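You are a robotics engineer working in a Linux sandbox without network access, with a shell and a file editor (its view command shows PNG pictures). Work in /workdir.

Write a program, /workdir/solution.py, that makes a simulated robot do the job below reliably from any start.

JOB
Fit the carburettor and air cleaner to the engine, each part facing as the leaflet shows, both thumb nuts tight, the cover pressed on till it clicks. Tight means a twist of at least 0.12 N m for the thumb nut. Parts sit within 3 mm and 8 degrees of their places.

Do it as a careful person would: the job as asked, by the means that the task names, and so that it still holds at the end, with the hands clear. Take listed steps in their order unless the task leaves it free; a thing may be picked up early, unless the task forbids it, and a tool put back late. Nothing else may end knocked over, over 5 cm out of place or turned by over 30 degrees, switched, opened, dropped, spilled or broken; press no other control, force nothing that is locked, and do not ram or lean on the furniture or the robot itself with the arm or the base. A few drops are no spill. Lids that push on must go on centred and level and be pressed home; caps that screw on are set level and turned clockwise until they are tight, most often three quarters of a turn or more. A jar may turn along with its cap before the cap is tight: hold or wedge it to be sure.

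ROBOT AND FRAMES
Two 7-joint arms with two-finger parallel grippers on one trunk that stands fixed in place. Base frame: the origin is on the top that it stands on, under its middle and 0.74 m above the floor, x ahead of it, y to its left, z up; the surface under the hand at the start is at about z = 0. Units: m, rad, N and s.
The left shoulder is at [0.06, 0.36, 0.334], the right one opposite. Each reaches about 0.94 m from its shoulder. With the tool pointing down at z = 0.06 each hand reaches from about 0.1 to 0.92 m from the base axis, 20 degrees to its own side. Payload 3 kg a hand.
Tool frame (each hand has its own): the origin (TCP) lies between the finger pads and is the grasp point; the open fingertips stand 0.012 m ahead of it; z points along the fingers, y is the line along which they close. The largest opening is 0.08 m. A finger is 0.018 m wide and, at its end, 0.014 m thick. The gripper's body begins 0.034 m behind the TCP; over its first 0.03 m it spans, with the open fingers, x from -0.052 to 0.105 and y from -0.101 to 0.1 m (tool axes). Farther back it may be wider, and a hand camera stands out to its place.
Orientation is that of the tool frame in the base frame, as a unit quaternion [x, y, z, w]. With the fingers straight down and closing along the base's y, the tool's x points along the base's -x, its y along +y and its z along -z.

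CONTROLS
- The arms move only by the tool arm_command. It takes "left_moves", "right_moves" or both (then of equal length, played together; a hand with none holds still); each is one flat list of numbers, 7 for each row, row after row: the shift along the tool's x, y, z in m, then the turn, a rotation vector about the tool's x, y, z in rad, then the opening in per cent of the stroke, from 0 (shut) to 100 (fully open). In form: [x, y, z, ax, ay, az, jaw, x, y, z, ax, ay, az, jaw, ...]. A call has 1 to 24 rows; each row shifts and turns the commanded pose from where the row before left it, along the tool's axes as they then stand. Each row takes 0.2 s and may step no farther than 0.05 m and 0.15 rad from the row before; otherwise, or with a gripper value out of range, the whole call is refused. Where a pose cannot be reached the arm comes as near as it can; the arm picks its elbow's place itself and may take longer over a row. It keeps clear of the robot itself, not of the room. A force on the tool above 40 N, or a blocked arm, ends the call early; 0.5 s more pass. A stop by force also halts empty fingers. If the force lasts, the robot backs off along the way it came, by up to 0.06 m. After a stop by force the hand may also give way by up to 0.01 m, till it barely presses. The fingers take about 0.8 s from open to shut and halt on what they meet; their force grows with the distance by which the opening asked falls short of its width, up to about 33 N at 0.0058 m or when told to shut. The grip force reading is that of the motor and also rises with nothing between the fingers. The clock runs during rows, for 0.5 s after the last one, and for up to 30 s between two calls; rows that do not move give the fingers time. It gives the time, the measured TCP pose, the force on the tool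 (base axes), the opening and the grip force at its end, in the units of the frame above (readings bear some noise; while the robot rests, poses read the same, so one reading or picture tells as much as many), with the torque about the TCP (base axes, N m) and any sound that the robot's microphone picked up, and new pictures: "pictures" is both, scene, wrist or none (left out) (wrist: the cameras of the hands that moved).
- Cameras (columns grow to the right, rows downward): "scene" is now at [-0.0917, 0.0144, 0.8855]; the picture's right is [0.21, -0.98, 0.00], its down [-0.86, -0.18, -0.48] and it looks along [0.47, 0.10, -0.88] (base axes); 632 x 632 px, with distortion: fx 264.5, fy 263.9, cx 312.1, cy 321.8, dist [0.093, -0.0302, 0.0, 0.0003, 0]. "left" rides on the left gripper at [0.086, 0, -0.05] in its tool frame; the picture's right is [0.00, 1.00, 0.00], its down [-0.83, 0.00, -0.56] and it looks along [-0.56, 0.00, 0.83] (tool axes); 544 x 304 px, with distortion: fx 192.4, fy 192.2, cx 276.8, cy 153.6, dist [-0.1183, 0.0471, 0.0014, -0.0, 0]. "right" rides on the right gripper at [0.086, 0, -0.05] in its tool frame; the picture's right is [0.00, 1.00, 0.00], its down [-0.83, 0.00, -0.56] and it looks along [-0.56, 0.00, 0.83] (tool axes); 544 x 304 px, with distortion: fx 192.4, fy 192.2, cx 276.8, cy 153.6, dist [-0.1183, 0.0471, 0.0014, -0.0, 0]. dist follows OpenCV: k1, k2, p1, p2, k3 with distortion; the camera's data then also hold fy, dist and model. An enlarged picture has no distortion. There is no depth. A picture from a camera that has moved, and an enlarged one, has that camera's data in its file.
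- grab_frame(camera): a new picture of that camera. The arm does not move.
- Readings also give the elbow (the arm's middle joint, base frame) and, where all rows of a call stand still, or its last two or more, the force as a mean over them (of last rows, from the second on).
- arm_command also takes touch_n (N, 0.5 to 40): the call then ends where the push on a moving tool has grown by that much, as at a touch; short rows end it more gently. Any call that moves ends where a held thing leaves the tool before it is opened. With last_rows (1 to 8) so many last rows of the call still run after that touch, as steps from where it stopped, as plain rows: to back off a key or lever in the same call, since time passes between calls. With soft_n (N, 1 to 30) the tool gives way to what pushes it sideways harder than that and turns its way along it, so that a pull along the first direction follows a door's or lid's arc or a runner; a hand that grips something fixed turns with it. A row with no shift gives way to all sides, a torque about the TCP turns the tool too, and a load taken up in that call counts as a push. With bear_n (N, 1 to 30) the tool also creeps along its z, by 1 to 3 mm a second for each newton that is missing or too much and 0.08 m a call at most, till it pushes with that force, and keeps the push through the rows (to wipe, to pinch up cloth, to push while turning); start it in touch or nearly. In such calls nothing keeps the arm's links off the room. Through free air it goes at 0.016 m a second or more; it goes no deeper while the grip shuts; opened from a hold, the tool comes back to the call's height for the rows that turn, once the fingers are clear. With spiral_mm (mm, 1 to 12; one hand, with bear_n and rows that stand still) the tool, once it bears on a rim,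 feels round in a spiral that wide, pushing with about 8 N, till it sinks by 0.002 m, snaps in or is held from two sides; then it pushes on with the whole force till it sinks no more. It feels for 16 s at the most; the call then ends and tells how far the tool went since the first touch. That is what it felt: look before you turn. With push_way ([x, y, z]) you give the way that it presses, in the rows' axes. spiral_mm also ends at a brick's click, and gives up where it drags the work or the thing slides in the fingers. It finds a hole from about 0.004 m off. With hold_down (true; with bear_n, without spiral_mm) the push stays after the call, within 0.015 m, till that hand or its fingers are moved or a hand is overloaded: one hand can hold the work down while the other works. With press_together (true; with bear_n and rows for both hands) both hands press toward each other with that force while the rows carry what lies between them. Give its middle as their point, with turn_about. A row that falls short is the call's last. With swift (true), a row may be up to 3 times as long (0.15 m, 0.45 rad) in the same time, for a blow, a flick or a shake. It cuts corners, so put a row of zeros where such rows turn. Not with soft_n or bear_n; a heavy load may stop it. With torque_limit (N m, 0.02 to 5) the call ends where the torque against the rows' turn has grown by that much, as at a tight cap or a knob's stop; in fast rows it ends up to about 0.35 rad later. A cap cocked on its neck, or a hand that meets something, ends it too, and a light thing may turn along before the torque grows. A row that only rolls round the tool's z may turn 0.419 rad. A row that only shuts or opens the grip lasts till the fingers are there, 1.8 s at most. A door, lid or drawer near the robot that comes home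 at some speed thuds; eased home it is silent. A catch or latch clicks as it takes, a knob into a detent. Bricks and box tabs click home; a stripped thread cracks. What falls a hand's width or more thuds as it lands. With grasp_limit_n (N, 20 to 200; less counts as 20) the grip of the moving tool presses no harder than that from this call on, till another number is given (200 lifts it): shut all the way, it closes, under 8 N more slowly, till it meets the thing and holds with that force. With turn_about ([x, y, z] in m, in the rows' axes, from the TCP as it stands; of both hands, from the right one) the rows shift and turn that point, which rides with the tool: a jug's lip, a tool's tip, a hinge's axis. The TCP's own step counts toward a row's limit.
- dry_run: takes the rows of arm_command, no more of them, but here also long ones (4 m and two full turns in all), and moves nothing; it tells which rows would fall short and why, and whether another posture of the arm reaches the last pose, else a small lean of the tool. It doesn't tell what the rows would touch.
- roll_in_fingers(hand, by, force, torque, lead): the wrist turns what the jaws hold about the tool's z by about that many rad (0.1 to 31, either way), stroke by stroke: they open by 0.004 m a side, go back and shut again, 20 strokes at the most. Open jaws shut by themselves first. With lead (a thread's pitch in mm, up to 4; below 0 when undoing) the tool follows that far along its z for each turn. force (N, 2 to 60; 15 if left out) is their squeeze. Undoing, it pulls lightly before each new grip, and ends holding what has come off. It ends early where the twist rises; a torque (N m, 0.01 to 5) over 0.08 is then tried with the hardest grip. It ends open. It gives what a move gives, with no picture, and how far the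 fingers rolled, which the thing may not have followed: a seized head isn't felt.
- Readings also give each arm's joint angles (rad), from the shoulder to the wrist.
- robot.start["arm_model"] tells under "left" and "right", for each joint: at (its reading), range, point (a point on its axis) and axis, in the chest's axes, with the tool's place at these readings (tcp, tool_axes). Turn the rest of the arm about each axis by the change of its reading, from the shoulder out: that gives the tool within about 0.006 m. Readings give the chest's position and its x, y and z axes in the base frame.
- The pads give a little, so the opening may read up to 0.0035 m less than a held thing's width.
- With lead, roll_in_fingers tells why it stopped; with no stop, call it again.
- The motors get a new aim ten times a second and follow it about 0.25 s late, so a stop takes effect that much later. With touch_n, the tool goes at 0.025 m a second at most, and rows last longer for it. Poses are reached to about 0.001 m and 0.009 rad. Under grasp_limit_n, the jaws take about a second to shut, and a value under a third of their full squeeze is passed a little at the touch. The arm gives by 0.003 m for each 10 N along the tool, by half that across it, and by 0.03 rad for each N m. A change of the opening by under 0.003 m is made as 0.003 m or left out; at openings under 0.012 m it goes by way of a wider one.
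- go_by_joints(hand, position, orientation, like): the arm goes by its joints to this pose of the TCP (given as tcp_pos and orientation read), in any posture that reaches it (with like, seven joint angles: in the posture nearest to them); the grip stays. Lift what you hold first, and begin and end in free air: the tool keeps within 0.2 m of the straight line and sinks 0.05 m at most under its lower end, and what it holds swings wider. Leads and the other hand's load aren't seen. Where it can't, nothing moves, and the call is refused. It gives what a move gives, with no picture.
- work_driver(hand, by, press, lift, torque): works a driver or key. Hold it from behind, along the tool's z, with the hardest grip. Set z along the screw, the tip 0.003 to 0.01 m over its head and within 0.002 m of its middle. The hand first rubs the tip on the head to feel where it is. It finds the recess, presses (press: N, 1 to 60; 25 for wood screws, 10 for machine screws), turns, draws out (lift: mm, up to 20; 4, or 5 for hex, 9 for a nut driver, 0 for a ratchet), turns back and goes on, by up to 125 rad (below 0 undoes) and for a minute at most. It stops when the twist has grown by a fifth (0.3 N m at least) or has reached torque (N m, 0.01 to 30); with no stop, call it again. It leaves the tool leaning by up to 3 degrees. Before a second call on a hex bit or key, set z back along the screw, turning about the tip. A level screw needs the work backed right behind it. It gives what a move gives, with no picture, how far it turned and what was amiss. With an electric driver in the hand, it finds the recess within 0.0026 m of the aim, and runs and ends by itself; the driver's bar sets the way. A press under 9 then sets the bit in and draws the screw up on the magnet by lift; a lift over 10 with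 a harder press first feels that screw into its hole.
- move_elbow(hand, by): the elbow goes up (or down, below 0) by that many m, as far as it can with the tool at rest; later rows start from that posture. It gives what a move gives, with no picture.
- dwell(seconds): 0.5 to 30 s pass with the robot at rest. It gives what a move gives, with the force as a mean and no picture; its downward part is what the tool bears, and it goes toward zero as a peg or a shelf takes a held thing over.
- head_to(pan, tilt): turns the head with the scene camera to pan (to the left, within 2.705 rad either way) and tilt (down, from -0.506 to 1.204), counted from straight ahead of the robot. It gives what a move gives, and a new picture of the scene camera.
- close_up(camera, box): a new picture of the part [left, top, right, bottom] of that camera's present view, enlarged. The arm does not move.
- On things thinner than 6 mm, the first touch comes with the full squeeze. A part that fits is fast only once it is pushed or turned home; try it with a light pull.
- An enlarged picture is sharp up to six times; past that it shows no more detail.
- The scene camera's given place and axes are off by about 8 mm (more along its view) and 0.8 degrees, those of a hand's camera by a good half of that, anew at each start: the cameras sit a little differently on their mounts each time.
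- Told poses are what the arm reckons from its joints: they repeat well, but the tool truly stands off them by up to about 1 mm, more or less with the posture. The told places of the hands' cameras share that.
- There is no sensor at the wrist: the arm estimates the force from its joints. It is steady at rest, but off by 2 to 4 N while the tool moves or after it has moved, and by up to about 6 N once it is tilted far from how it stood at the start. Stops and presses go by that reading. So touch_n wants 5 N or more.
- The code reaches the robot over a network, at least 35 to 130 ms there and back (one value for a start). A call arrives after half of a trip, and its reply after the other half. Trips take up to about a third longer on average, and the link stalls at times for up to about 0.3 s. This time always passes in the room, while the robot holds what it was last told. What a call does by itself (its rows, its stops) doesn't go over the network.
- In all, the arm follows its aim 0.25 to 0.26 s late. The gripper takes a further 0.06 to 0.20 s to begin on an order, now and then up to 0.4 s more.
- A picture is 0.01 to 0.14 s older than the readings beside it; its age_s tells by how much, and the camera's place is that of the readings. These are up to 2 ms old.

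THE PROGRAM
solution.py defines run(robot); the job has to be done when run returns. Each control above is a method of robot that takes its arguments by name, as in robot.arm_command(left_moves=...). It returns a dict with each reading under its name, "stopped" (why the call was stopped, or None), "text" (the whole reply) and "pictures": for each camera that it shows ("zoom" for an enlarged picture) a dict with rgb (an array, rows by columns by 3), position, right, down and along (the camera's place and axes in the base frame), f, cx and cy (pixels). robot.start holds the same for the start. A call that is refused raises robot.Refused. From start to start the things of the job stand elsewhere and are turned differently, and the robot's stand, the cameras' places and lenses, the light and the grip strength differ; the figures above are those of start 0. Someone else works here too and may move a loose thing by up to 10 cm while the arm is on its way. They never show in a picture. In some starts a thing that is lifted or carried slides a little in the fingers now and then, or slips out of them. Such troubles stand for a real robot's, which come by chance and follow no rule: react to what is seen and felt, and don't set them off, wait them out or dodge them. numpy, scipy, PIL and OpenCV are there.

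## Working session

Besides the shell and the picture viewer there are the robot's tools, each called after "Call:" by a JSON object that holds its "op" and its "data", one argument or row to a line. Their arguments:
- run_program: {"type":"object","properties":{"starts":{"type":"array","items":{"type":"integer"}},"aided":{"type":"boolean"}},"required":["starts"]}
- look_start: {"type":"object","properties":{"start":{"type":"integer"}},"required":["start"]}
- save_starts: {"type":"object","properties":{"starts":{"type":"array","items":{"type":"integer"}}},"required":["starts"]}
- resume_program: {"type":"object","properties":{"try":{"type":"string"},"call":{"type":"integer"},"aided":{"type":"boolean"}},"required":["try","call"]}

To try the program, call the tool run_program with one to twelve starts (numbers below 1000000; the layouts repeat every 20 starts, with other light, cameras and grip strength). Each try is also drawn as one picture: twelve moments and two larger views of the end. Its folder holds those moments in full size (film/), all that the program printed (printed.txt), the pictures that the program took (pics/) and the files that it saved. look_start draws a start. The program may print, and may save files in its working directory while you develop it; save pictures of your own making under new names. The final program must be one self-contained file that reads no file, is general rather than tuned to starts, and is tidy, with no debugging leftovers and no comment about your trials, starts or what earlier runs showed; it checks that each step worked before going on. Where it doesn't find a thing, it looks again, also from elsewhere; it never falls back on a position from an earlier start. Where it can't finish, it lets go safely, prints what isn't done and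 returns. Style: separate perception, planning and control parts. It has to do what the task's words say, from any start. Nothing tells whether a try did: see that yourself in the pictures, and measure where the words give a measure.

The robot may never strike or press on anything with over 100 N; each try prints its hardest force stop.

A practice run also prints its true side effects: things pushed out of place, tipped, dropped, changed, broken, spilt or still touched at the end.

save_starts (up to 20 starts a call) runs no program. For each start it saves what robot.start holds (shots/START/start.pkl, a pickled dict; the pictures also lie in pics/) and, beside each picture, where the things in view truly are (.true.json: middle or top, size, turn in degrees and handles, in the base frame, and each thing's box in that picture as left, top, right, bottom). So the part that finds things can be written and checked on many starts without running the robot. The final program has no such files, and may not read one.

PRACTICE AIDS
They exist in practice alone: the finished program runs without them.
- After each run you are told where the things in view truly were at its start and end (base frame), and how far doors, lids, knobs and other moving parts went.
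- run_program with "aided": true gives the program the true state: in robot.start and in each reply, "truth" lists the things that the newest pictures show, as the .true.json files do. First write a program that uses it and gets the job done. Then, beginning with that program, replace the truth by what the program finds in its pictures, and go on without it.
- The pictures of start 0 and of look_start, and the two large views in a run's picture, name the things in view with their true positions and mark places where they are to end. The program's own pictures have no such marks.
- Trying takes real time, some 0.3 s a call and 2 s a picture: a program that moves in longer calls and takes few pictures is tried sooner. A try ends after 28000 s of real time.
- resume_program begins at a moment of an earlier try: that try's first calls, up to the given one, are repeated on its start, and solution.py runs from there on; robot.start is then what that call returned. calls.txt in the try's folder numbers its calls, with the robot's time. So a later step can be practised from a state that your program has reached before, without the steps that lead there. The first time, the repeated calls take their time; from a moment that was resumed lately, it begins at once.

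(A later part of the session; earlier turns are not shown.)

```bash
cd /workdir && cat src/d_planning.py src/e_control.py
```

```text
# =============================================================================
# Planning
# =============================================================================

SIDES = {'left': 1, 'right': -1}
CRUISE = 0.30               # height at which the tool travels
HOVER, NEAR = 0.08, 0.025   # the stops on the way down to a grasp
ENTRY, GATE = 0.006, 0.06   # heights of a held part above what it is put on
# Balls that cover a forearm: their share of the way to the elbow and their offset along the wrist's pivot.
FOREARM = [(share, aside) for share in (0, 0.25, 0.5) for aside in (-0.06, 0, 0.06)]
FOREARM_RADIUS = 0.075
COLUMN, OTHER_COLUMN = 96, 112      # how far a hand keeps from the axis of its own arm and of the other, mm


class Chain:
    """The kinematics of one arm."""

    def __init__(self, start, side):
        model = start['arm_model'][side]
        chest = frame(start['chest position'], np.array(start['chest axes']).T)
        axes = np.array(model['axis']) @ chest[:3, :3].T
        self.axes = axes / np.linalg.norm(axes, axis=1, keepdims=True)
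        self.points = apply(chest, np.array(model['point']))
        self.rest = np.array(model['at'])
        self.low, self.high = np.array(model['range']).T
        self.tool = chest @ frame(model['tcp'], np.array(model['tool_axes']).T)
        self.shoulder = self.points[0]
        self.roll_sense = np.sign(self.axes[6] @ self.tool[:3, 2])

    def forward(self, joints):
        """Tool poses, Jacobians and points inside the forearm for rows of joint angles."""
        pose, points, axes = np.tile(np.eye(4), (len(joints), 1, 1)), [], []
        for point, axis, angles in zip(self.points, self.axes, (joints - self.rest).T):
            points.append(pose[:, :3, :3] @ point + pose[:, :3, 3])
            axes.append(pose[:, :3, :3] @ axis)
            cross = np.zeros((4, 4))
            cross[:3] = np.c_[np.cross(np.eye(3), axis), np.cross(point, axis)]
            angles = angles[:, None, None]
            pose = pose @ (np.eye(4) + np.sin(angles) * cross + (1 - np.cos(angles)) * (cross @ cross))
        pose, points, axes = pose @ self.tool, np.stack(points, 1), np.stack(axes, 1)
        jacobian = np.concatenate([np.cross(axes, pose[:, None, :3, 3] - points), 0.3 * axes], 2)
        wrist, elbow, pivot = points[:, 5], points[:, 3], axes[:, 5]
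        forearm = [wrist + share * (elbow - wrist) + aside * pivot for share, aside in FOREARM]
        return pose, jacobian.transpose(0, 2, 1), np.stack(forearm, 1)

    def solve(self, targets, joints, rounds):
        """Joint angles near the given ones that reach the targets, and the errors that remain."""
        low, high = self.low + 0.05, self.high - 0.05
        for _ in range(rounds):
            poses, jacobian, _ = self.forward(joints)
            twist = Rotation.from_matrix(targets[:, :3, :3] @ poses[:, :3, :3].transpose(0, 2, 1))
            error = np.c_[targets[:, :3, 3] - poses[:, :3, 3], 0.3 * twist.as_rotvec()]
            for _ in range(2):
                flipped = jacobian.transpose(0, 2, 1)
                step = (flipped @ np.linalg.solve(jacobian @ flipped + 1e-4 * np.eye(6), error[..., None]))[..., 0]
                stuck = ((joints <= low) & (step < 0)) | ((joints >= high) & (step > 0))
                jacobian = jacobian * ~stuck[:, None]
            step *= 0.4 / np.maximum(np.abs(step).max(1, keepdims=True), 0.4)
            joints = np.clip(joints + step, low, high)
        return joints, np.linalg.norm(error, axis=1)

    def strain(self, joints, bodies):
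        """How awkward postures are: near the joints' stops, with elbow or wrist turned out, or
        with the forearm near one of the bodies."""
        room = np.minimum(joints - self.low, self.high - joints)
        forearm = self.forward(joints)[2]
        gap = np.min([clearance(solids, apply(inverse(pose), forearm)) for solids, pose in bodies], (0, 2))
        return (np.exp(-room / 0.15).sum(1) + 0.15 * joints[:, 2] ** 2 + 0.15 * joints[:, 4] ** 2
                + 0.03 * (joints[:, 6] - (self.low[6] + self.high[6]) / 2) ** 2
                + np.where(gap > FOREARM_RADIUS, 0, np.inf))

    def follow(self, routes, bodies, wrists=(0.0,)):
        """For routes of poses (n, stops, 4, 4): the strain of following each, infinite where
        the arm cannot, and its joint angles at the last stop."""
        reach = routes[:, 0, :2, 3] - self.shoulder[:2]
        bearing = np.arctan2(reach[:, 1], reach[:, 0]) * self.axes[0, 2]
        seeds = np.array([(0, 0.1, 0, 2.4, wrist, 0.6 if wrist == 0 else 0, roll)
                          for wrist in wrists for roll in (-2.6, -0.8, 1.0)])
        joints = np.tile(seeds, (len(routes), 1))
        joints[:, 0] = np.repeat(bearing, len(seeds))
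        strain = np.zeros(len(joints))
        for k, targets in enumerate(np.repeat(routes, len(seeds), 0).transpose(1, 0, 2, 3)):
            alive = np.isfinite(strain)
            if alive.any():
                joints[alive], error = self.solve(targets[alive], joints[alive], 8 if k else 22)
                strain[alive] = np.where(error < 0.5 * MM,
                                         np.maximum(strain[alive], self.strain(joints[alive], bodies)), np.inf)
        best = strain.reshape(len(routes), -1).argmin(1) + np.arange(len(routes)) * len(seeds)
        return strain[best], joints[best]

    def posture(self, pose):
        """Joint angles for a pose in free air, or None."""
        strain, joints = self.follow(pose[None, None], [(BENCH, shift(z=FLANGE_Z))])
        return joints[0] if np.isfinite(strain[0]) else None


@dataclass(eq=False)
class Part:
    shape: Shape
    pose: np.ndarray = None         # None while it is not known where the part is
    step: Step = None               # set once it is on the engine
    misses: list = field(default_factory=list)      # grasps that have failed since it was last held

    @property
    def body(self):
        return self.shape.solids, self.pose

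    @property
    def middle(self):
        return apply(self.pose, self.shape.middle[None])[0]


class Scene:
    """What is known of the bench."""

    def __init__(self):
        self.engine = self.bench = None
        self.parts = [Part(step.shape) for step in LEAFLET]

    def stack(self, without=None):
        return [part for part in self.parts if part.step and part is not without]

    def loose(self, without=None):
        return [part for part in self.parts
                if part.pose is not None and not part.step and part is not without]

    def neighbours(self, part):
        """The loose parts that stand high and near enough to be in the way of taking this one."""
        gaps = {other: np.linalg.norm(other.middle - part.middle) - other.shape.radius
                for other in self.loose(part) if other.shape.height > 10 * MM}
        return sorted((other for other in gaps if gaps[other] < part.shape.radius + 0.04), key=gaps.get)

    def move_engine(self, engine):
        for part in self.stack():
            part.pose = engine @ inverse(self.engine) @ part.pose
        self.engine = engine

    def top(self, without=None):
        """The height of the engine with what is on it."""
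        return max([self.engine[2, 3] + STUD_HEIGHT * MM]
                   + [part.pose[2, 3] + part.shape.height for part in self.stack(without)])

    def bodies(self, without=None):
        return [(BENCH, self.bench), (RAILS + PEGS, self.bench), (LECTERN, self.bench @ LECTERN_PLACE),
                (ENGINE_BODY, self.engine), *(part.body for part in self.stack(without) + self.loose(without))]

    def assembly(self, without=None):
        return assembly(tuple(part.step for part in self.stack(without)))

    def seat(self, step):
        """Where the step's part belongs."""
        return self.engine @ step.seat

    def free_spots(self, part):
        """Places on the board with the most room to set the part down."""
        spots = apply(self.bench, np.array([(x, y, 0) for x in np.arange(-340, 341, 40)
                                            for y in np.arange(-80, 81, 40)]) * MM)
        spots[:, 2] = BOARD_Z + 0.02
        room = np.min([clearance(solids, apply(inverse(pose), spots))
                       for solids, pose in self.bodies(part)[1:]], 0)
        spots = spots[np.argsort(-room)[:6]]
        return [shift(x, y, BOARD_Z) @ turn(z=yaw) for x, y, _ in spots
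                for yaw in np.arange(4) * np.pi / 2]


def least_clearance(bodies, points, enough=0.02):
    """The least distance of the points from the bodies, as far as it is under enough."""
    for solids, pose in bodies:
        local = apply(inverse(pose), points)
        for solid in solids:
            low, high, radius, half_x, half_y, at_x, at_y = solid[:7]
            close = local[(local[:, 2] < high + enough) & (np.abs(local[:, 0] - at_x) < half_x + radius + enough)
                          & (np.abs(local[:, 1] - at_y) < half_y + radius + enough)]
            if len(close):
                enough = min(enough, clearance([solid], close).min())
            if enough < 0:
                return enough
    return enough


@dataclass
class Errand:
    """Somewhere to bring a part."""
    goals: Callable         # gives the poses of the part that will do for a hold
    drop: float             # how far above a goal the hand may let go
    grips: list
    pitches: tuple          # of the hand on the part, degrees


@dataclass
class Fetch:
    """A way to pick a part up."""
    side: str
    grip: Grip
    ideal: np.ndarray       # the tool's pose in the part's frame, if nothing is in the way
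    hold: np.ndarray        # and raised clear of what is
    gate: np.ndarray        # where the way down begins
    joints: np.ndarray      # the arm's posture there
    cost: float


@dataclass
class Delivery:
    """A way to bring a held part to a goal."""
    goal: np.ndarray        # the part's pose
    drop: float             # how far above the goal the hand has to let go
    gate: np.ndarray
    joints: np.ndarray
    cost: float


class Planner:
    def __init__(self, start, scene):
        self.scene = scene
        self.chains = {side: Chain(start, side) for side in SIDES}

    def columns(self, side=None):
        """The columns of the arms, as far as a hand has to keep off them."""
        return [([prism(-340, 100, COLUMN if side in (None, other) else OTHER_COLUMN)], frame(chain.shoulder))
                for other, chain in self.chains.items()]

    def outward(self, pose):
        """The level direction from the nearest column to the pose."""
        reach = min((pose[:2, 3] - chain.shoulder[:2] for chain in self.chains.values()), key=np.linalg.norm)
        return reach / np.linalg.norm(reach)

    def haunts(self, shape, view, on_top):
        """The likeliest places in the view for a missing part: on the bench, or on top of other things."""
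        scene = self.scene
        things, fixtures = scene.bodies()[3:], scene.bodies()[2:3] + self.columns()
        if not on_top:
            return [spot for spot in likely_spots(view, shape, BOARD_Z)
                    if least_clearance(things + fixtures, spot[None]) > 3 * MM][:4]
        levels = (0.025, FLANGE_Z - 8 * MM, max([FLANGE_Z] + [part.middle[2] for part in scene.stack()]))
        return [spot for level in levels for spot in [spot for spot in likely_spots(view, shape, level)
                if least_clearance(things, spot[None], 1.0) < shape.height / 2 + 0.015][:2]]

    def to_engine(self, step):
        shape = step.shape
        goals = [self.scene.seat(step) @ twin for twin in twins(shape)]
        return Errand(lambda hold: goals, (step.guided - step.level) * MM,
                      [grip for grip in shape.grips if not grip.spare], shape.pitches)

    def to_board(self, part):
        """The errands that lay a part on a free spot, the most useful first."""
        shape, spots = part.shape, self.scene.free_spots(part)

        def goals(lean, hold):
            axis = np.r_[hold[:2, 1], 0] if abs(hold[2, 1]) < 0.5 else hold[:3, 0]
            turns = [turn(*axis * angle * DEG) for angle in {lean, -lean}]
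            return [spot @ shift(z=-apply(turned, shape.hull)[:, 2].min()) @ turned
                    for spot in spots for turned in turns]

        return [Errand(partial(goals, lean), (3 if lean or shape is NUT else 8) * MM, shape.grips,
                       np.arange(-180, 180, 7.5)) for lean in shape.layings]

    def holds(self, part, errand):
        """Every grip of the part in which the hand comes from above, with its cost."""
        shape = part.shape
        for twin, grip, pitch in product(twins(shape, 12), errand.grips, errand.pitches):
            centred = not any(grip.point[:2]) and shape.fold != 1 and not grip.roll
            if abs(pitch) > grip.swing:
                continue
            for angle in [grip.angle] if centred else [grip.angle, grip.angle + 180]:
                hold = (twin @ frame(np.array(grip.point) * MM) @ turn(x=grip.roll * DEG)
                        @ pointing_down(angle * DEG, pitch * DEG) @ shift(z=grip.bite * MM - FINGERTIP))
                tool = part.pose @ hold
                lean = 180 - tilt(tool) / DEG
                if lean > 53 or abs(tool[2, 1]) > 0.6:
                    continue
                slant = abs(pitch) if abs(pitch) < 45 and not grip.roll else lean
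                misses = sum(is_near(tool, miss, 0.015, 14 * DEG) for miss in part.misses)
                if misses < 2:
                    yield grip, hold, grip.cost + (slant / 40) ** 2 + slant / 100 + abs(tool[2, 1]) + misses

    def clear_hold(self, part, grip, ideal):
        """The hold, raised as little as keeps the open hand off everything, and its cost; or None."""
        others, points = self.scene.bodies(part) + self.columns(), hand_points(grip.opening)
        for lift in np.arange(0, grip.rise + 0.1, 1.5) * MM:
            grasp = shift(z=lift) @ part.pose @ ideal
            room = least_clearance(others, apply(grasp, points), 8 * MM)
            if room > 0.8 * MM and least_clearance([part.body], apply(grasp, points), MM) > 0.4 * MM:
                return inverse(part.pose) @ grasp, 60 * (8 * MM - room) + 100 * lift
        return None

    def way_up(self, side, grasp):
        """The poses from a grasp up to the height of travel, away from the arms' columns."""
        hover = grasp @ shift(z=-HOVER)
        spot = hover[:2, 3]
        for other, chain in self.chains.items():
            reach = spot - chain.shoulder[:2]
            spot = chain.shoulder[:2] + reach * max(1, (0.33 if other == side else 0.28) / np.linalg.norm(reach))
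        gate = frame((*spot, max(CRUISE, hover[2, 3])), grasp[:3, :3])
        return [grasp, grasp @ shift(z=-NEAR), hover, between(hover, gate, 0.33), between(hover, gate, 0.67), gate]

    def fetches(self, part, errand):
        """The ways to pick the part up, the best first."""
        bodies = self.scene.bodies(part)
        clear = [(grip, ideal, found[0], cost + found[1]) for grip, ideal, cost in self.holds(part, errand)
                 if (found := self.clear_hold(part, grip, ideal))]
        for wrists in ((0.0,), (2.5, -2.5)) if clear else ():
            fetches = []
            for side, chain in self.chains.items():
                routes = np.array([self.way_up(side, part.pose @ hold) for _, _, hold, _ in clear])
                far = abs(part.pose[1, 3] - chain.shoulder[1])
                for (*way, cost), route, strain, joints in zip(clear, routes, *chain.follow(routes, bodies, wrists)):
                    if np.isfinite(strain):
                        fetches.append((Fetch(side, *way, route[-1], joints, cost + strain + 2.5 * far), route))
            for fetch, route in sorted(fetches, key=lambda entry: entry[0].cost):
                points = hand_points(fetch.grip.opening)
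                others = bodies + self.columns(fetch.side)
                if all(least_clearance(others, apply(pose, points), margin) >= margin
                       for pose, margin in zip(route, np.array([0.5, 2, 10, 15, 15, 15]) * MM)):
                    yield fetch

    def lookout(self, part, hold, goal):
        """A pose above the goal from which the camera sees past the held part to what is there."""
        top, radius = self.scene.top(part), self.scene.assembly(part).radius
        tool = shift(z=top + GATE - goal[2, 3]) @ goal @ hold
        eye = (tool @ CAMERA_MOUNT)[:3, 3]
        back = np.r_[tool[:2, 0] / np.linalg.norm(tool[:2, 0]), 0]
        # The picture's edge runs along the tool's z; between it and the part's shadow the view is free.
        sight = np.vstack([tool[:3, 2], apply(tool @ inverse(hold), part.shape.hull) - eye])
        reach = (eye + sight * ((top - eye[2]) / np.minimum(sight[:, 2:], -0.02)) - goal[:3, 3]) @ back
        edge, shadow = reach[0], reach[1:].max()
        return frame(-back * np.clip(shadow + min(radius, (edge - shadow) / 2), 0, 0.1)) @ tool

    def delivery(self, side, part, grip, hold, errand):
        """The best way to run the errand with the part held like this; or None."""
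        goals = [goal for goal in errand.goals(hold) if tilt(goal @ hold) > 120 * DEG]
        if not goals:
            return None
        bodies = self.scene.bodies(part)
        tools = [goal @ hold for goal in goals]
        gates = [self.lookout(part, hold, goal) for goal in goals]
        strains, joints = self.chains[side].follow(np.array(
            [(tool, between(tool, gate, 0.5), gate) for tool, gate in zip(tools, gates)]), bodies)
        points = np.vstack([hand_points(grip.width * MM)[::2], hand_points(grip.release)])
        best = None
        for k in np.argsort(strains):
            if strains[k] >= (best.cost if best else np.inf):
                break
            drop = 0.0
            while drop <= errand.drop:
                room = least_clearance(bodies + self.columns(side), apply(shift(z=drop) @ tools[k], points), MM)
                if room >= 0.7 * MM:
                    break
                drop += max(MM - room, MM)
            cost = strains[k] + 15 * drop
            if drop <= errand.drop and (best is None or cost < best.cost):
                best = Delivery(goals[k], drop, gates[k], joints[k], cost)
        return best

    def transfers(self, part, errand):
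        """The fetches after which the errand can be run, good ones first."""
        found = []
        for fetch in self.fetches(part, errand):
            while found and (len(found) > 3 or found[0][0] <= fetch.cost):
                yield found.pop(0)[1]
            delivery = self.delivery(fetch.side, part, fetch.grip, fetch.hold, errand)
            if delivery:
                found.append((fetch.cost + delivery.cost, fetch))
                found.sort(key=lambda entry: entry[0])
        yield from (fetch for _, fetch in found)

    def push(self, side, part):
        """The way to set the shut fingers on a seated part, with the tool's pose as its goal; or None."""
        grip = replace(part.shape.grips[0], width=0, margin=0)
        hold = shift(y=grip.point[1] * MM) @ pointing_down() @ shift(z=-FINGERTIP)
        way = self.delivery(side, Part(part.shape), grip, hold, replace(self.to_engine(part.step), drop=0.07))
        return way and replace(way, goal=shift(z=way.drop) @ way.goal @ hold)

    def viewpoint(self, side, target, distance, yaw=0.0, pitch=0.35, angle=25 * DEG):
        """A tool pose whose camera sees the target at this distance and angle from the fingers.

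        The yaw counts from the direction in which the arm reaches out.
        """
        reach = target[:2] - self.chains[side].shoulder[:2]
        turned = pointing_down(np.arctan2(reach[1], reach[0]) + yaw, pitch)
        sight = CAMERA_MOUNT[:3, 3] + distance * np.array([-np.sin(angle), 0, np.cos(angle)])
        return frame(target - turned[:3, :3] @ sight) @ turned


# =============================================================================
# Control
# =============================================================================

ROW_TIME, ROWS_PER_CALL = 0.2, 24
ROW_TURN, ROW_ROLL = 0.13, 0.415            # rad in a row, and in a row that only rolls
FAST, STEADY, SLOW, CREEP = 0.2, 0.1, 0.025, 0.012      # m/s
TOUCH, NUDGE, PRESS = 7.0, 11.0, 38.0                   # N


class Setback(Exception):
    """Something did not go as planned; the step may be tried again."""


class Hand:
    """One arm with its gripper and its camera."""

    def __init__(self, robot, side):
        self.robot, self.side = robot, side
        self.lens = robot.start['pictures'][side]
        self.mount, self.cast = CAMERA_MOUNT, np.zeros(3, np.float32)
        self.jaws = STROKE
        self.clicked = self.dropped = False
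        self.note(robot.start)

    def note(self, reply, aim=None):
        """Takes in a reply. Rows go on from the aim, about which the measured pose scatters."""
        self.pose = frame(reply[self.side + '_tcp_pos'],
                          Rotation.from_quat(reply[self.side + '_orientation']).as_matrix())
        self.opening = reply[self.side + '_gripper_width']
        self.joints = np.array(reply[self.side + '_joint angles'])
        self.stopped = reply['stopped']
        self.clicked |= any(line.startswith('heard') and ('snap' in line or 'click' in line)
                            for line in reply['text'].splitlines())
        self.dropped |= 'left the tool' in (self.stopped or '')
        self.aim = self.pose if aim is None or self.stopped or 'out of reach' in reply['text'] else aim

    def play(self, rows, **options):
        """Plays rows of shift, turn and opening. Returns whether all of them ran."""
        for first in range(0, len(rows), ROWS_PER_CALL):
            call, aim = np.array(rows[first:first + ROWS_PER_CALL], float), self.aim
            for row in call:
                aim = aim @ shift(*row[:3]) @ turn(*row[3:6])
            call[:, 6] *= 100 / STROKE
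            self.note(self.robot.arm_command(**{self.side + '_moves': call.ravel().tolist()}, **options), aim)
            if self.stopped:
                return False
        return True

    def rows(self, stops, speed):
        """Rows along straight lines through the stops."""
        rows, here = [], self.aim
        for stop in stops:
            step = step_between(here, stop)
            count = max(np.linalg.norm(step[:3]) / (speed * ROW_TIME), np.linalg.norm(step[3:]) / ROW_TURN)
            count = int(np.ceil(count - 1e-6))
            for _ in range(count):
                axes = here[:3, :3].T
                rows.append([*(axes @ step[:3] / count), *(axes @ step[3:] / count), self.jaws])
                here = nudged(here, step / count)
        return rows

    def arrive(self, target):
        if self.stopped:
            raise Setback(self.stopped.split(';')[0])
        if not is_near(self.pose, target, 4 * MM, 2 * DEG):
            self.aim = self.pose
            raise Setback('the arm fell short')
        self.aim = between(self.aim, self.pose, 0.25)

    def glide(self, *stops, speed=STEADY):
        self.play(self.rows(stops, speed))
        self.arrive(stops[-1])

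    def feel(self, target, force=TOUCH, speed=SLOW):
        """Moves slowly toward the target till the tool touches something."""
        self.play(self.rows([target], speed), touch_n=force)

    def can_follow(self, stops):
        rows = np.array(self.rows(stops, FAST)[:ROWS_PER_CALL])
        rows[:, 6] *= 100 / STROKE
        reply = self.robot.dry_run(**{self.side + '_moves': rows.ravel().tolist()})
        return 'every row is in reach' in reply['text']

    def travel(self, target, joints):
        """Goes by the joints through free air. Returns whether the robot would."""
        for like in (joints, self.joints):
            try:
                reply = self.robot.go_by_joints(
                    hand=self.side, position=target[:3, 3].tolist(), like=like.tolist(),
                    orientation=Rotation.from_matrix(target[:3, :3]).as_quat().tolist())
            except self.robot.Refused:
                continue
            self.note(reply, target)
            self.arrive(target)
            return True
        return False

    def open(self, opening):
        self.jaws = min(opening, STROKE)
        self.rest()

    def rest(self):
        self.play([[0] * 6 + [self.jaws]] * 2)

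    def shut(self, force):
        self.jaws = 0.0
        self.play([[0] * 7] * 2, grasp_limit_n=force)

    def roll_rows(self, angle, opening):
        count = int(np.ceil(abs(angle) / ROW_ROLL))
        return [[0] * 5 + [angle / count, opening]] * count

    def roll(self, angle):
        if not self.play(self.roll_rows(angle, self.jaws)):
            raise Setback('the fingers met something as they turned')

    def stroke(self, angle, push):
        """Grips hard, leans on what it holds and turns it; then lets go and winds back."""
        opening = self.jaws
        rows = [[0] * 7, [0, 0, push, 0, 0, 0, 0], *self.roll_rows(angle, 0),
                [0] * 6 + [opening], [0, 0, -push, 0, 0, 0, opening], *self.roll_rows(-angle, opening)]
        if not self.play(rows, grasp_limit_n=200):
            raise Setback('a stroke was stopped')

    def look(self, points=None, margin=0.0):
        """A view that takes in the points and a margin round them; without points, all there is."""
        size = np.array(self.lens['rgb'].shape[1::-1])
        low, high = np.zeros(2), size
        if points is not None:
            local = apply(inverse(self.pose @ self.mount), np.atleast_2d(points))
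            local[:, 2] = np.maximum(local[:, 2], 0.03)
            corners = np.vstack([local + (x * margin, y * margin, 0) for x in (-1, 1) for y in (-1, 1)])
            corners[:, :2] = np.clip(corners[:, :2] / corners[:, 2:], -1.6, 1.6) * corners[:, 2:]
            matrix = np.array([[self.lens['f'], 0, self.lens['cx']], [0, self.lens['f'], self.lens['cy']], [0, 0, 1]])
            pixels = cv2.projectPoints(corners, np.zeros(3), np.zeros(3), matrix, np.array(self.lens['dist']))[0][:, 0]
            half = np.clip(np.ptp(pixels, axis=0) / 2, size / 12, size / 2)
            middle = np.clip((pixels.min(0) + pixels.max(0)) / 2, half, size - half)
            low, high = middle - half, middle + half
        reply = self.robot.close_up(camera=self.side, box=[int(edge) for edge in (*low, *high)])
        return View(reply['pictures']['zoom'], self.pose, self.opening, self.mount, self.cast)
```

```bash
cd /workdir && cat dev/ev.sh dev/lg.sh dev/harness.py; ls; ls runs 2>/dev/null | tail -15; cat /tmp/mc2.txt | tail -20
```

```text
#!/bin/bash
# ev.sh RUN t0 t1 : events only
sed 's/ q \[[^]]*\]//; s/  */ /g; s/\[ /[/g; s/stopped in row/STOP/; s/the force on the tool changed by as much as was asked.*/touch/; s/; the commanded pose.*//; s/true tilt/T/' /workdir/runs/$1/log.txt | awk -v a=${2:-0} -v b=${3:-9999} '($1+0>=a && $1+0<=b)' | grep -E "${G:-PLAN|PRINT|STOP|stopped|heard|REFUSED|DRY|=====| v[0-9]+ }" | grep -v -E "${X:-pick refine|genexpr}" | cut -c1-${W:-170}
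#!/bin/bash
# lg.sh RUN_START [from] [to]  compact log between sim times
sed 's/ q \[[^]]*\]//; s/  */ /g; s/stopped in row/STOP row/; s/the force on the tool changed by as much as was asked.*/touch/; s/true tilt.*//' /workdir/runs/$1/log.txt | awk -v a=${2:-0} -v b=${3:-9999} '($1+0>=a && $1+0<=b) || $1+0==0' | cut -c1-${W:-200}


# ---------------- development harness (not part of the final program) ----------------
import pickle, time, traceback, os, sys
np.set_printoptions(precision=1, suppress=True, linewidth=220)
START = int(os.getcwd().rsplit('start', 1)[-1]) if 'start' in os.getcwd() else -1
VIEWS, STATE = [], {'t': 0.0, 'truth': None, 'job': None}
NAMES = {'gasket': 'intake gasket', 'carburettor': 'new carburettor', 'filter element': 'pleated element', 'engine': 'short engine'}
def log(*a):
    with open('log.txt', 'a') as f: print('%6.1f' % STATE['t'], *a, file=f)
def extra(r):
    skip = ('time_s', 'left_', 'right_', 'chest', 'head', 'left joints', 'right joints', 'truth')
    return ' | '.join(l for l in r['text'].split('\n') if l and not l.startswith(skip))[:400]
class Spy:
    def __init__(s, robot): s.r, s.start, s.Refused, s.n = robot, robot.start, robot.Refused, 0
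    def __getattr__(s, name):
        def call(**k):
            s.n += 1
            try: r = getattr(s.r, name)(**k)
            except s.Refused as e:
                log('#%d' % s.n, name, 'REFUSED', e); raise
            STATE['t'] = r.get('time_s', STATE['t'])
            if name == 'close_up': STATE['truth'] = r.get('truth'); return r
            if name == 'dry_run':
                if 'every row is in reach' not in r['text']: log('#%d' % s.n, 'DRY', r['text'][:500].replace('\n', ' | '))
                return r
            if s.n == 1: log(sorted(r))
            side = k.get('hand') or ('left' if 'left_moves' in k else 'right')
            o = {a: b for a, b in k.items() if a not in ('left_moves', 'right_moves', 'hand', 'position', 'orientation', 'like')}
            log('#%d' % s.n, side[0], name[:3], len(k.get(side + '_moves', [])) // 7, o or '', 'p', np.array(r[side + '_tcp_pos']) * 1000, 'F', np.array(r[side + '_force']),
                'w %.1f g %.0f' % (r[side + '_gripper_width'] * 1000, r[side + '_grip_force']), 'q', np.array(r[side + '_joint angles']), extra(r))
            return r
        return call
_look = Hand.look
def look(self, *a, **k):
    v = _look(self, *a, **k); v.index = len(VIEWS); v.truth = STATE['truth']
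    VIEWS.append(dict(jpg=cv2.imencode('.png', v.rgb, [cv2.IMWRITE_PNG_COMPRESSION, 1])[1], f=v.focal, cx=v.centre[0], cy=v.centre[1], tool=self.pose, width=self.opening, mount=self.mount, cast=self.cast,
                      side=self.side, tag=sys._getframe(2 if sys._getframe(1).f_code.co_name == 'look_at' else 1).f_code.co_name, truth=v.truth, t=STATE['t'], fits=[]))
    return v
Hand.look = look
DEPTH = [0]
def spy_fit(fn):
    def call(shape, views, *a, **k):
        DEPTH[0] += 1
        try: s = fn(shape, views, *a, **k)
        finally: DEPTH[0] -= 1
        if DEPTH[0] == 0:
            v = views[-1] if isinstance(views, list) else views
            c = apply(s.pose, shape.middle[None])[0]; msg = ''
            ts = [t for t in v.truth or [] if t['name'] == NAMES.get(shape.name, shape.name)]
            if ts:
                t = min(ts, key=lambda t: np.linalg.norm(c - t['centre'])); tc = np.array(t['centre'])
                if shape.name == 'engine': tc += (0, -0.005, 0.008)
                if shape is BAFFLE: tc[2] -= 0.0112
                if shape is CARBURETTOR: tc -= s.pose[:3, :3] @ np.array([-0.002, -0.0075, 0])
                msg = 'ERR %s true tilt %s yaw %s' % ((c - tc) * 1000, t['tilt'], t['yaw'])
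            log('   v%d' % v.index, sys._getframe(1).f_code.co_name, fn.__name__, shape.name, 'sup %.2f col %.2f' % (s.support, s.colour), c * 1000, 'tilt %.1f yaw %.1f' % (tilt(s.pose) / DEG, heading(s.pose) / DEG), msg)
            screens = k.get('screens', next((x for x in a if isinstance(x, list) and x and isinstance(x[0], tuple)), ()))
            VIEWS[v.index]['fits'].append((shape.name if shape.name != 'engine' else len(STATE['job'].scene.stack()), s.pose, s.support, s.colour, screens))
        return s
    return call
match, identify, track, settle, refine = map(spy_fit, (match, identify, track, settle, refine))
_find_mount = find_mount
def find_mount(shape, views, flanges):
    DEPTH[0] += 1
    r = _find_mount(shape, views, flanges); sup = [refine(shape, [v], r[1], PINNED / 100).support for v in views]
    DEPTH[0] -= 1
    log('MOUNT', step_between(CAMERA_MOUNT, r[0]) * 1000, 'flange', r[1][:3, 3] * 1000, 'yaw %.2f' % (heading(r[1]) / DEG), 'support%', np.array(sup) * 100)
    return r
_approach = Job.approach
def approach(self, part, fetch):
    log('PLAN', part.shape.name, fetch.side, 'angle', fetch.grip.angle, 'relpitch %.0f tilt %.0f cost %.2f' % (180 - tilt(fetch.hold) / DEG, 180 - tilt(part.pose @ fetch.hold) / DEG, fetch.cost), fetch.joints)
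    return _approach(self, part, fetch)
Job.approach = approach
_init = Job.__init__
def init(self, robot): _init(self, robot); STATE['job'] = self
Job.__init__ = init
_fit = Job.fit
def fit(self, step):
    log('=====', step.shape.name, 'cpu %.1f' % time.process_time(), 'real %.0f' % (time.time() - T0))
    try: return _fit(self, step)
    finally: pickle.dump(VIEWS, open('views.pkl', 'wb'))
Job.fit = fit
_print = print
def print(*a, **k):
    if 'file' not in k: log('PRINT', *a)
    _print(*a, **k)
T0 = time.time()
_run = run
def run(robot):
    try: _run(Spy(robot))
    except Exception:
        log(traceback.format_exc()); _print(traceback.format_exc()[-300:])
    log('END cpu %.1f' % time.process_time(), 'real %.0f' % (time.time() - T0))
    pickle.dump(VIEWS, open('views.pkl', 'wb'))
dev
mont.py
pics
runs
shots
solution.py
src
src_v1
src_v2
src_v3
src_v4
src_v5
start0
021_start98
022_start82
022_start88
022_start98
023_start82
024_start100
024_start104
024_start70
024_start81
024_start82
024_start83
024_start88
024_start93
024_start95
024_start98
carburettor        L4 at    9  -96 gap  1 yaw  -70 tilt   0  0.3s kind 1 ang 0 roll 0
carburettor        L9 at  121    4 gap  1 yaw   87 tilt   0  0.2s kind 0 ang 90 roll 0
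thumb nut          L18 at  110  -57 gap  2 yaw  -80 tilt  90  1.9s kind 3 ang 65 roll 90
thumb nut          L14 at  100  -44 gap  2 yaw   78 tilt   0  0.9s kind 1 ang 0 roll 0
carburettor        L8 at -124  114 gap 27 yaw  152 tilt   0  0.2s kind 0 ang 90 roll 0
gasket             L13 at   75  103 gap 19 yaw   15 tilt   0  0.2s kind 0 ang 27 roll 0
baffle plate       L12 at  -95 -126 gap 22 yaw   63 tilt   0  0.2s kind 0 ang 0 roll 0
carburettor        L13 at  -66 -110 gap 14 yaw  -54 tilt   0  0.3s kind 0 ang 90 roll 0
filter cover       L3 at   31 -131 gap  6 yaw  108 tilt   0  0.3s kind 0 ang 0 roll 0
carburettor        L13 at  142  -29 gap 14 yaw    8 tilt   0  0.2s kind 0 ang 90 roll 0
carburettor        L0 at   79 -113 gap 23 yaw   30 tilt   0  0.2s kind 0 ang 90 roll 0
insulator block    L4 at  -75  112 gap 28 yaw -156 tilt   0  0.4s kind 0 ang 27 roll 0
gasket             L14 at  114   47 gap  5 yaw  106 tilt   0  0.2s kind 0 ang 90 roll 0
gasket             L0 at   38  101 gap  9 yaw   57 tilt   0  0.2s kind 0 ang 0 roll 0
carburettor        L18 at  -79  120 gap 25 yaw  -85 tilt   0  0.3s kind 1 ang 0 roll 0
pre-filter sleeve  L0 at  -71 -129 gap 10 yaw  -97 tilt   0  0.6s kind 0 ang 0 roll 0
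carburettor        L9 at   63  -98 gap  3 yaw  125 tilt   0  0.4s kind 1 ang 112 roll 0
filter base        L8 at -171   75 gap 11 yaw   86 tilt   0  0.3s kind 0 ang 45 roll 0
filter base        L17 at  174   81 gap 25 yaw  -15 tilt   0  0.3s kind 0 ang -45 roll 0
thumb nut          L10 at -134   23 gap 18 yaw   59 tilt   0  0.3s kind 0 ang 0 roll 0
```

```bash
cd /workdir && grep -c . /tmp/mc2.txt; grep NONE /tmp/mc2.txt; W=230 dev/lg.sh 024_start88 0 110 | cut -c1-230 | tail -n +2 | head -110
```

```text
500
gasket             L16 at   98 -104 gap 10 yaw  -70 tilt   0  0.3s NONE
thumb nut          L9 at -108   69 gap  6 yaw  -15 tilt  90  3.1s NONE
baffle plate       L0 at  -98 -112 gap 16 yaw   10 tilt   0  1.7s NONE
gasket             L8 at  145  -10 gap 24 yaw -171 tilt   0  0.3s NONE
thumb nut          L4 at -118    1 gap  5 yaw  -54 tilt  90  3.6s NONE
thumb nut          L16 at -120  -61 gap  6 yaw  151 tilt  90  2.6s NONE
thumb nut          L9 at   95   76 gap  1 yaw  -82 tilt  90  2.7s NONE
gasket             L14 at -132  -27 gap  2 yaw  130 tilt   0  0.2s NONE
thumb nut          L3 at  -17   92 gap  9 yaw    8 tilt  90  1.5s NONE
thumb nut          L7 at  -39   75 gap  2 yaw -136 tilt   0  3.2s NONE
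thumb nut          L7 at  111  -33 gap  7 yaw  -25 tilt  90  2.5s NONE
gasket             L7 at  120  112 gap 26 yaw   46 tilt   0  0.3s NONE
thumb nut          L9 at  115  -80 gap 26 yaw   26 tilt  90  5.4s NONE
thumb nut          L17 at  -35   93 gap 20 yaw -108 tilt  90  3.2s NONE
thumb nut          L8 at   -5   94 gap 15 yaw  -64 tilt  90  1.6s NONE
thumb nut          L15 at  110   -2 gap  8 yaw  -15 tilt  90  2.6s NONE
gasket             L13 at  -83  -96 gap  8 yaw   40 tilt   0  0.3s NONE
gasket             L1 at  111   12 gap  2 yaw -104 tilt   0  0.3s NONE
gasket             L9 at  111    1 gap  2 yaw -104 tilt   0  0.2s NONE
thumb nut          L17 at   80   69 gap  1 yaw -160 tilt  90  2.9s NONE
thumb nut          L1 at  100  -17 gap  5 yaw  132 tilt  90  1.6s NONE
thumb nut          L0 at  -25   72 gap  6 yaw -175 tilt  90  1.6s NONE
thumb nut          L0 at   56   94 gap 10 yaw  -15 tilt  90  2.8s NONE
thumb nut          L2 at   28   86 gap  6 yaw  -63 tilt  90  1.6s NONE
thumb nut          L3 at   26   93 gap 13 yaw   59 tilt  90  1.5s NONE
thumb nut          L16 at   45   96 gap 21 yaw  -84 tilt  90  2.8s NONE
 2.2 #1 l go_ 0 p [299.3 659.7 379.7] F [-0.6 -1. -0.1] w 80.0 g 0 
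 3.5 #2 r go_ 0 p [364.6 -99.4 420.2] F [ 2.9 -0.6 0.4] w 80.0 g 0 
 5.4 #4 r go_ 0 p [377.8 66. 359.3] F [0.8 0. 1.3] w 80.0 g 0 
 5.4 v1 find_engine identify engine sup 0.98 col 0.93 [372.1 44.3 98.1] tilt 0.0 yaw 90.3 ERR [-2.9 -5.7 0.1] 
 5.4 v1 find_engine match engine sup 0.98 col 0.93 [372.2 44.1 97.7] tilt 0.4 yaw 90.3 ERR [-2.8 -5.9 -0.3] 
 7.6 #7 r go_ 0 p [440.3 132.1 393.1] F [-0.4 -1.1 0.2] w 80.0 g 0 
 7.6 v3 calibrate match engine sup 0.98 col 0.90 [373. 44.4 97.4] tilt 0.2 yaw -89.6 ERR [-2. -5.6 -0.6] 
 10.4 #9 r go_ 0 p [332.2 60.5 248.7] F [0.5 0. 0.6] w 80.0 g 0 
 10.4 v4 calibrate match engine sup 0.95 col 0.86 [370. 51.4 95.1] tilt 0.4 yaw -89.9 ERR [-5. 1.4 -2.9] 
 13.3 #11 r go_ 0 p [345. 9.6 265.7] F [-0.6 -0.1 0.9] w 80.0 g 0 
 13.3 v5 calibrate match engine sup 0.91 col 0.78 [373. 46. 94.7] tilt 0.4 yaw -89.7 ERR [-2. -4. -3.3] 
 16.8 #13 r go_ 0 p [411.8 27.2 248.4] F [-0.2 -1.8 0.5] w 80.0 g 0 
 16.8 v6 calibrate match engine sup 0.96 col 0.82 [380.4 49.3 95.7] tilt 0.6 yaw -89.8 ERR [ 5.4 -0.7 -2.3] 
 20.0 #15 r go_ 0 p [351.2 -22. 257.2] F [0.7 1.2 1. ] w 80.0 g 0 
 20.0 v7 calibrate match engine sup 0.98 col 0.82 [374.1 45.2 96.5] tilt 0.3 yaw -89.6 ERR [-0.9 -4.8 -1.5] 
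 20.0 MOUNT [-4.8 0.1 -2.1 -5.9 -1.9 2.3] flange [375. 50.4 97.8] yaw -89.89 support% [97.7 95.8 91.2 96.6 97.2]
 20.0 ===== gasket cpu 1.5 real 22
 22.2 #17 r go_ 0 p [ 364.9 -189.8 419.8] F [ 1.9 -0.2 1.3] w 80.0 g 0 
 22.2 v9 seek identify filter base sup 0.98 col 0.97 [ 438.7 -144.7 19.2] tilt 0.0 yaw 90.2 ERR [1.7 0.3 2.2] 
 22.2 v10 seek identify filter cover sup 0.96 col 0.94 [ 259.4 -322.1 36.8] tilt 8.3 yaw 9.3 ERR [ 2.4 -0.1 -0.2] 
 22.2 v11 seek identify pre-filter sleeve sup 0.98 col 1.00 [ 290.3 -139.9 22.1] tilt 0.0 yaw -0.0 ERR [ 2.3 0.1 -2.9] 
 22.2 v12 seek identify filter element sup 0.98 col 1.00 [ 512.8 -349.2 21.8] tilt 9.2 yaw -0.8 ERR [ 3.8 -0.2 -2.2] 
 22.2 v13 seek identify baffle plate sup 0.59 col 0.80 [554.2 56.1 24.6] tilt 38.7 yaw -170.7 ERR [ 255.2 -358.9 4.8] 
 22.2 v14 seek identify carburettor sup 0.60 col 0.16 [512.2 1.1 24.3] tilt 6.6 yaw 87.7 ERR [ 44.6 -380.1 -2. ] 
 22.2 v15 seek identify carburettor sup 0.25 col 0.03 [ 347.5 -331.1 27.6] tilt 0.0 yaw 179.8 ERR [-125.4 -702.6 0.6] 
 27.1 #26 r go_ 0 p [ 300. -660.2 379.8] F [ 0.4 -0.6 -0.8] w 80.0 g 0 
 30.6 #27 l go_ 0 p [453.9 -27.8 393. ] F [-0.5 0. -0.8] w 80.0 g 0 
 30.6 v16 calibrate match engine sup 0.98 col 0.94 [371.6 49.9 105.9] tilt 0.5 yaw -90.4 ERR [-3.4 -0.1 7.9] 
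 33.5 #29 l go_ 0 p [396.6 87.4 249.2] F [ 0.4 -0.5 0.1] w 80.0 g 0 
 33.5 v17 calibrate match engine sup 0.89 col 0.79 [374.7 54.1 104.8] tilt 0.0 yaw -90.4 ERR [-0.3 4.1 6.8] 
 36.4 #31 l go_ 0 p [343.6 81.4 266.2] F [ 1.1 -0.4 -0.4] w 80.0 g 0 
 36.4 v18 calibrate match engine sup 0.96 col 0.92 [369.8 52.3 104.4] tilt 0.3 yaw -90.3 ERR [-5.2 2.3 6.4] 
 40.0 #33 l go_ 0 p [353.8 12.7 248.7] F [-0.2 0.5 -0.2] w 80.0 g 0 
 40.0 v19 calibrate match engine sup 0.90 col 0.74 [374.4 46.2 104.2] tilt 0.2 yaw -90.3 ERR [-0.6 -3.8 6.2] 
 43.1 #35 l go_ 0 p [311.7 78.8 257.2] F [ 0.3 -0.9 -1.5] w 80.0 g 0 
 43.1 v20 calibrate match engine sup 0.91 col 0.92 [373.4 47.9 102.2] tilt 0.9 yaw -90.5 ERR [-1.6 -2.1 4.2] 
 43.1 MOUNT [-2.7 0.3 7.5 -3.1 -5.2 -7.6] flange [374.5 50. 97.7] yaw -89.95 support% [98.5 89.3 95.8 90.5 91.6]
 45.4 #37 l go_ 0 p [364.6 291.2 419.8] F [ 0. -1.1 -0.3] w 80.0 g 0 
 45.4 v22 seek identify baffle plate sup 1.00 col 0.98 [299.8 414.7 21.5] tilt 0.0 yaw -89.9 ERR [ 0.8 -0.3 1.7] 
 45.4 v23 seek identify carburettor sup 0.36 col 0.33 [304.2 407.7 24.4] tilt 14.8 yaw -89.7 ERR [-178.1 30.3 -4.4] 
 45.4 v24 seek identify carburettor sup 0.90 col 0.82 [468.4 382.2 29.3] tilt 0.0 yaw 82.7 ERR [0.6 0.2 2.3] 
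 45.4 v25 seek identify insulator block sup 0.95 col 1.00 [211.5 394.6 12.2] tilt 15.8 yaw 47.5 ERR [-0.5 0.6 -2.8] 
 45.4 v26 seek identify gasket sup 1.00 col 0.97 [370.8 224.7 16.7] tilt 0.0 yaw 90.0 ERR [ 0.8 -0.3 -3.3] 
 45.4 v27 seek identify gasket sup 1.00 col 0.96 [290.2 224.6 17.4] tilt 0.0 yaw 90.1 ERR [ 0.2 -0.4 -2.6] 
 45.4 PLAN gasket left angle 0 relpitch 0 tilt 0 cost 1.17 [ 0.4 -0.6 0. 2.8 0. 1. -1.2]
 50.2 #45 l go_ 0 p [370.3 224.8 299.7] F [ 0.1 1.5 -0.7] w 80.0 g 0 
 51.9 #47 l arm 5 p [370.6 225.3 104.1] F [-0.8 -0.1 0.8] w 54.0 g 0 
 51.9 v28 pick track gasket sup 1.00 col 0.97 [369. 225.1 19.3] tilt 0.0 yaw 90.3 ERR [-1. 0.1 -0.7] 
 54.8 #49 l arm 11 {'touch_n': 11.0} p [368.6 224.6 51. ] F [ 0.1 -1.3 0.6] w 54.0 g 0 
 54.8 v29 pick track gasket sup 1.00 col 0.98 [368.6 224.7 19.8] tilt 0.0 yaw 90.1 ERR [-1.4 -0.3 -0.2] 
 54.8 v29 <genexpr> refine gasket sup 0.96 col 0.98 [368.8 225.8 20.8] tilt 1.0 yaw 90.1 ERR [-1.2 0.8 0.8] 
 54.8 v29 <genexpr> refine gasket sup 0.96 col 0.98 [368.8 225.8 20.8] tilt 1.0 yaw 90.0 ERR [-1.2 0.8 0.8] 
 54.8 v29 pick settle gasket sup 0.96 col 0.98 [368.8 225.8 20.8] tilt 1.0 yaw 90.1 ERR [-1.2 0.8 0.8] 
 55.8 #51 l arm 1 p [368.9 225.3 48. ] F [-0.3 0.1 0.2] w 54.0 g 0 
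 57.4 #52 l arm 5 {'touch_n': 7.0} p [368.4 225. 27.4] F [-0.1 -0.5 0.5] w 54.0 g 0 
 59.4 #53 l arm 2 {'grasp_limit_n': 20.0} p [368.4 225. 27.4] F [-0.9 -0.6 0.2] w 36.7 g 17 
 60.2 #54 l arm 1 p [368.2 224.9 39.3] F [-0.7 -0.2 -1. ] w 36.7 g 16 
 62.2 #55 l arm 7 p [369.8 225.1 300.1] F [ 0. 0.2 -0.6] w 36.7 g 16 
 63.8 #56 l go_ 0 p [374. 43.6 236.9] F [ 0.2 0.2 -0.1] w 36.7 g 17 
 63.8 v30 sight_load refine gasket sup 1.00 col 0.94 [373.4 43.4 229.5] tilt 1.2 yaw 90.1 ERR [-1.6 -0.6 0.5] 
 63.8 v30 sight_load match gasket sup 1.00 col 0.94 [373.4 43.4 229.5] tilt 1.2 yaw 90.1 ERR [-1.6 -0.6 0.5] 
 63.8 v31 sight_engine match engine sup 0.96 col 0.83 [373.9 50. 98. ] tilt 0.0 yaw -89.8 ERR [-1.1 -0. -0. ] 
 65.6 #60 l arm 4 p [374.8 50.1 187.6] F [-0.1 -0.1 0.4] w 36.7 g 16 
 65.6 v32 sight_load refine gasket sup 1.00 col 0.92 [374.2 50. 180.2] tilt 0.4 yaw 90.2 ERR [-0.8 -0. 0.2] 
 65.6 v32 sight_load match gasket sup 1.00 col 0.92 [374.2 50. 180.2] tilt 0.4 yaw 90.2 ERR [-0.8 -0. 0.2] 
 65.6 v32 sight_load refine gasket sup 1.00 col 0.92 [374.2 50. 180.2] tilt 0.3 yaw 90.2 ERR [-0.8 0. 0.2] 
 66.6 #62 l arm 1 p [374.8 50.1 183.6] F [-0.7 -0.1 0.5] w 36.7 g 16 
 68.4 #63 l arm 6 {'touch_n': 11.0} p [375.1 50.5 171. ] F [-1. -0.2 2.8] w 36.9 g 18 
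 70.0 #64 l arm 12 {'touch_n': 11.0} p [375.5 50. 155.3] F [ 1.5 -3.9 -2.9] w 36.2 g 18 STOP row 5 (left hand): touch
 71.6 #65 l arm 2 p [375.5 50. 155.2] F [-0.2 0. 0.7] w 46.2 g 0 
 72.8 #66 l arm 3 p [373.7 50.3 215.5] F [-0.7 -0.7 0.1] w 46.2 g 0 
 73.6 #67 l arm 1 p [374.5 50.3 244.6] F [-0.2 -1.4 -0.6] w 46.2 g 0 
 73.6 v33 <genexpr> refine gasket sup 0.59 col 0.47 [374.8 49.6 96. ] tilt 0.8 yaw -90.0 ERR [ -1.2 -3.4 -60. ] 
 73.6 v33 <genexpr> refine gasket sup 0.55 col 0.49 [374.9 49.9 98.4] tilt 0.7 yaw -89.8 ERR [ -1.1 -3.1 -57.6] 
 73.6 v33 sight_seated match gasket sup 0.59 col 0.73 [375.8 48.4 142.2] tilt 4.4 yaw -87.5 ERR [ -0.2 -4.6 -13.8] 
 74.9 #69 l go_ 0 p [377.7 92.7 201.6] F [-1. -0.6 -1.1] w 46.2 g 0 
 74.9 v34 <genexpr> refine gasket sup 0.83 col 0.12 [374.2 49.5 96.7] tilt 1.3 yaw -89.8 ERR [ -1.8 -3.5 -59.3] 
 74.9 v34 <genexpr> refine gasket sup 0.57 col 0.18 [374.3 50.9 102.5] tilt 6.4 yaw -90.4 ERR [ -1.7 -2.1 -53.5] 
 78.4 #71 l go_ 0 p [331.3 45.8 201.9] F [ 0.3 -1.1 -0.9] w 46.2 g 0 
 78.4 v35 <genexpr> refine gasket sup 0.85 col 0.00 [374.8 50.3 97.1] tilt 1.5 yaw -90.0 ERR [ -1.2 -2.7 -58.9] 
 78.4 v35 <genexpr> refine gasket sup 0.35 col 0.00 [374.4 49.7 105.1] tilt 4.6 yaw -90.6 ERR [ -1.6 -3.3 -50.9] 
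 78.4 PRINT gasket: it is not on the engine
 82.2 #73 l go_ 0 p [299.8 660.1 379.2] F [-0.4 -1.1 -0.3] w 46.2 g 0 
 85.0 #74 r go_ 0 p [ 364.8 -189.4 419.5] F [ 2.6 -2.2 1. ] w 80.0 g 0 
 88.1 #76 r go_ 0 p [ 299.9 -660.1 379.9] F [1.4 0.2 0.7] w 80.0 g 0 
 90.7 #77 l go_ 0 p [365.3 290.6 420.4] F [-0.5 -1.3 -0.9] w 46.2 g 0 
 92.5 #79 l go_ 0 p [329.7 100.2 419.6] F [ 0.5 -1.3 -0.7] w 46.2 g 0 
 96.0 #81 l go_ 0 p [299.7 660. 379.8] F [ 0.3 -0.4 0.5] w 46.2 g 0 
 99.7 #82 r go_ 0 p [330. 0.7 419.6] F [ 1.7 -0.9 0.9] w 80.0 g 0 
 103.5 #84 r go_ 0 p [ 299.6 -660. 380. ] F [ 2.1 -1.2 1.1] w 80.0 g 0 
 105.2 #85 l go_ 0 p [329.5 470.2 420. ] F [ 0. 0.2 -1.1] w 46.2 g 0 
 107.1 #87 l go_ 0 p [299.7 659.8 380. ] F [-0.1 -0.9 0.1] w 46.2 g 0 
 109.3 #88 r go_ 0 p [ 329.9 -369.6 420.3] F [ 1.9 -1.8 -0.1] w 80.0 g 0 
```

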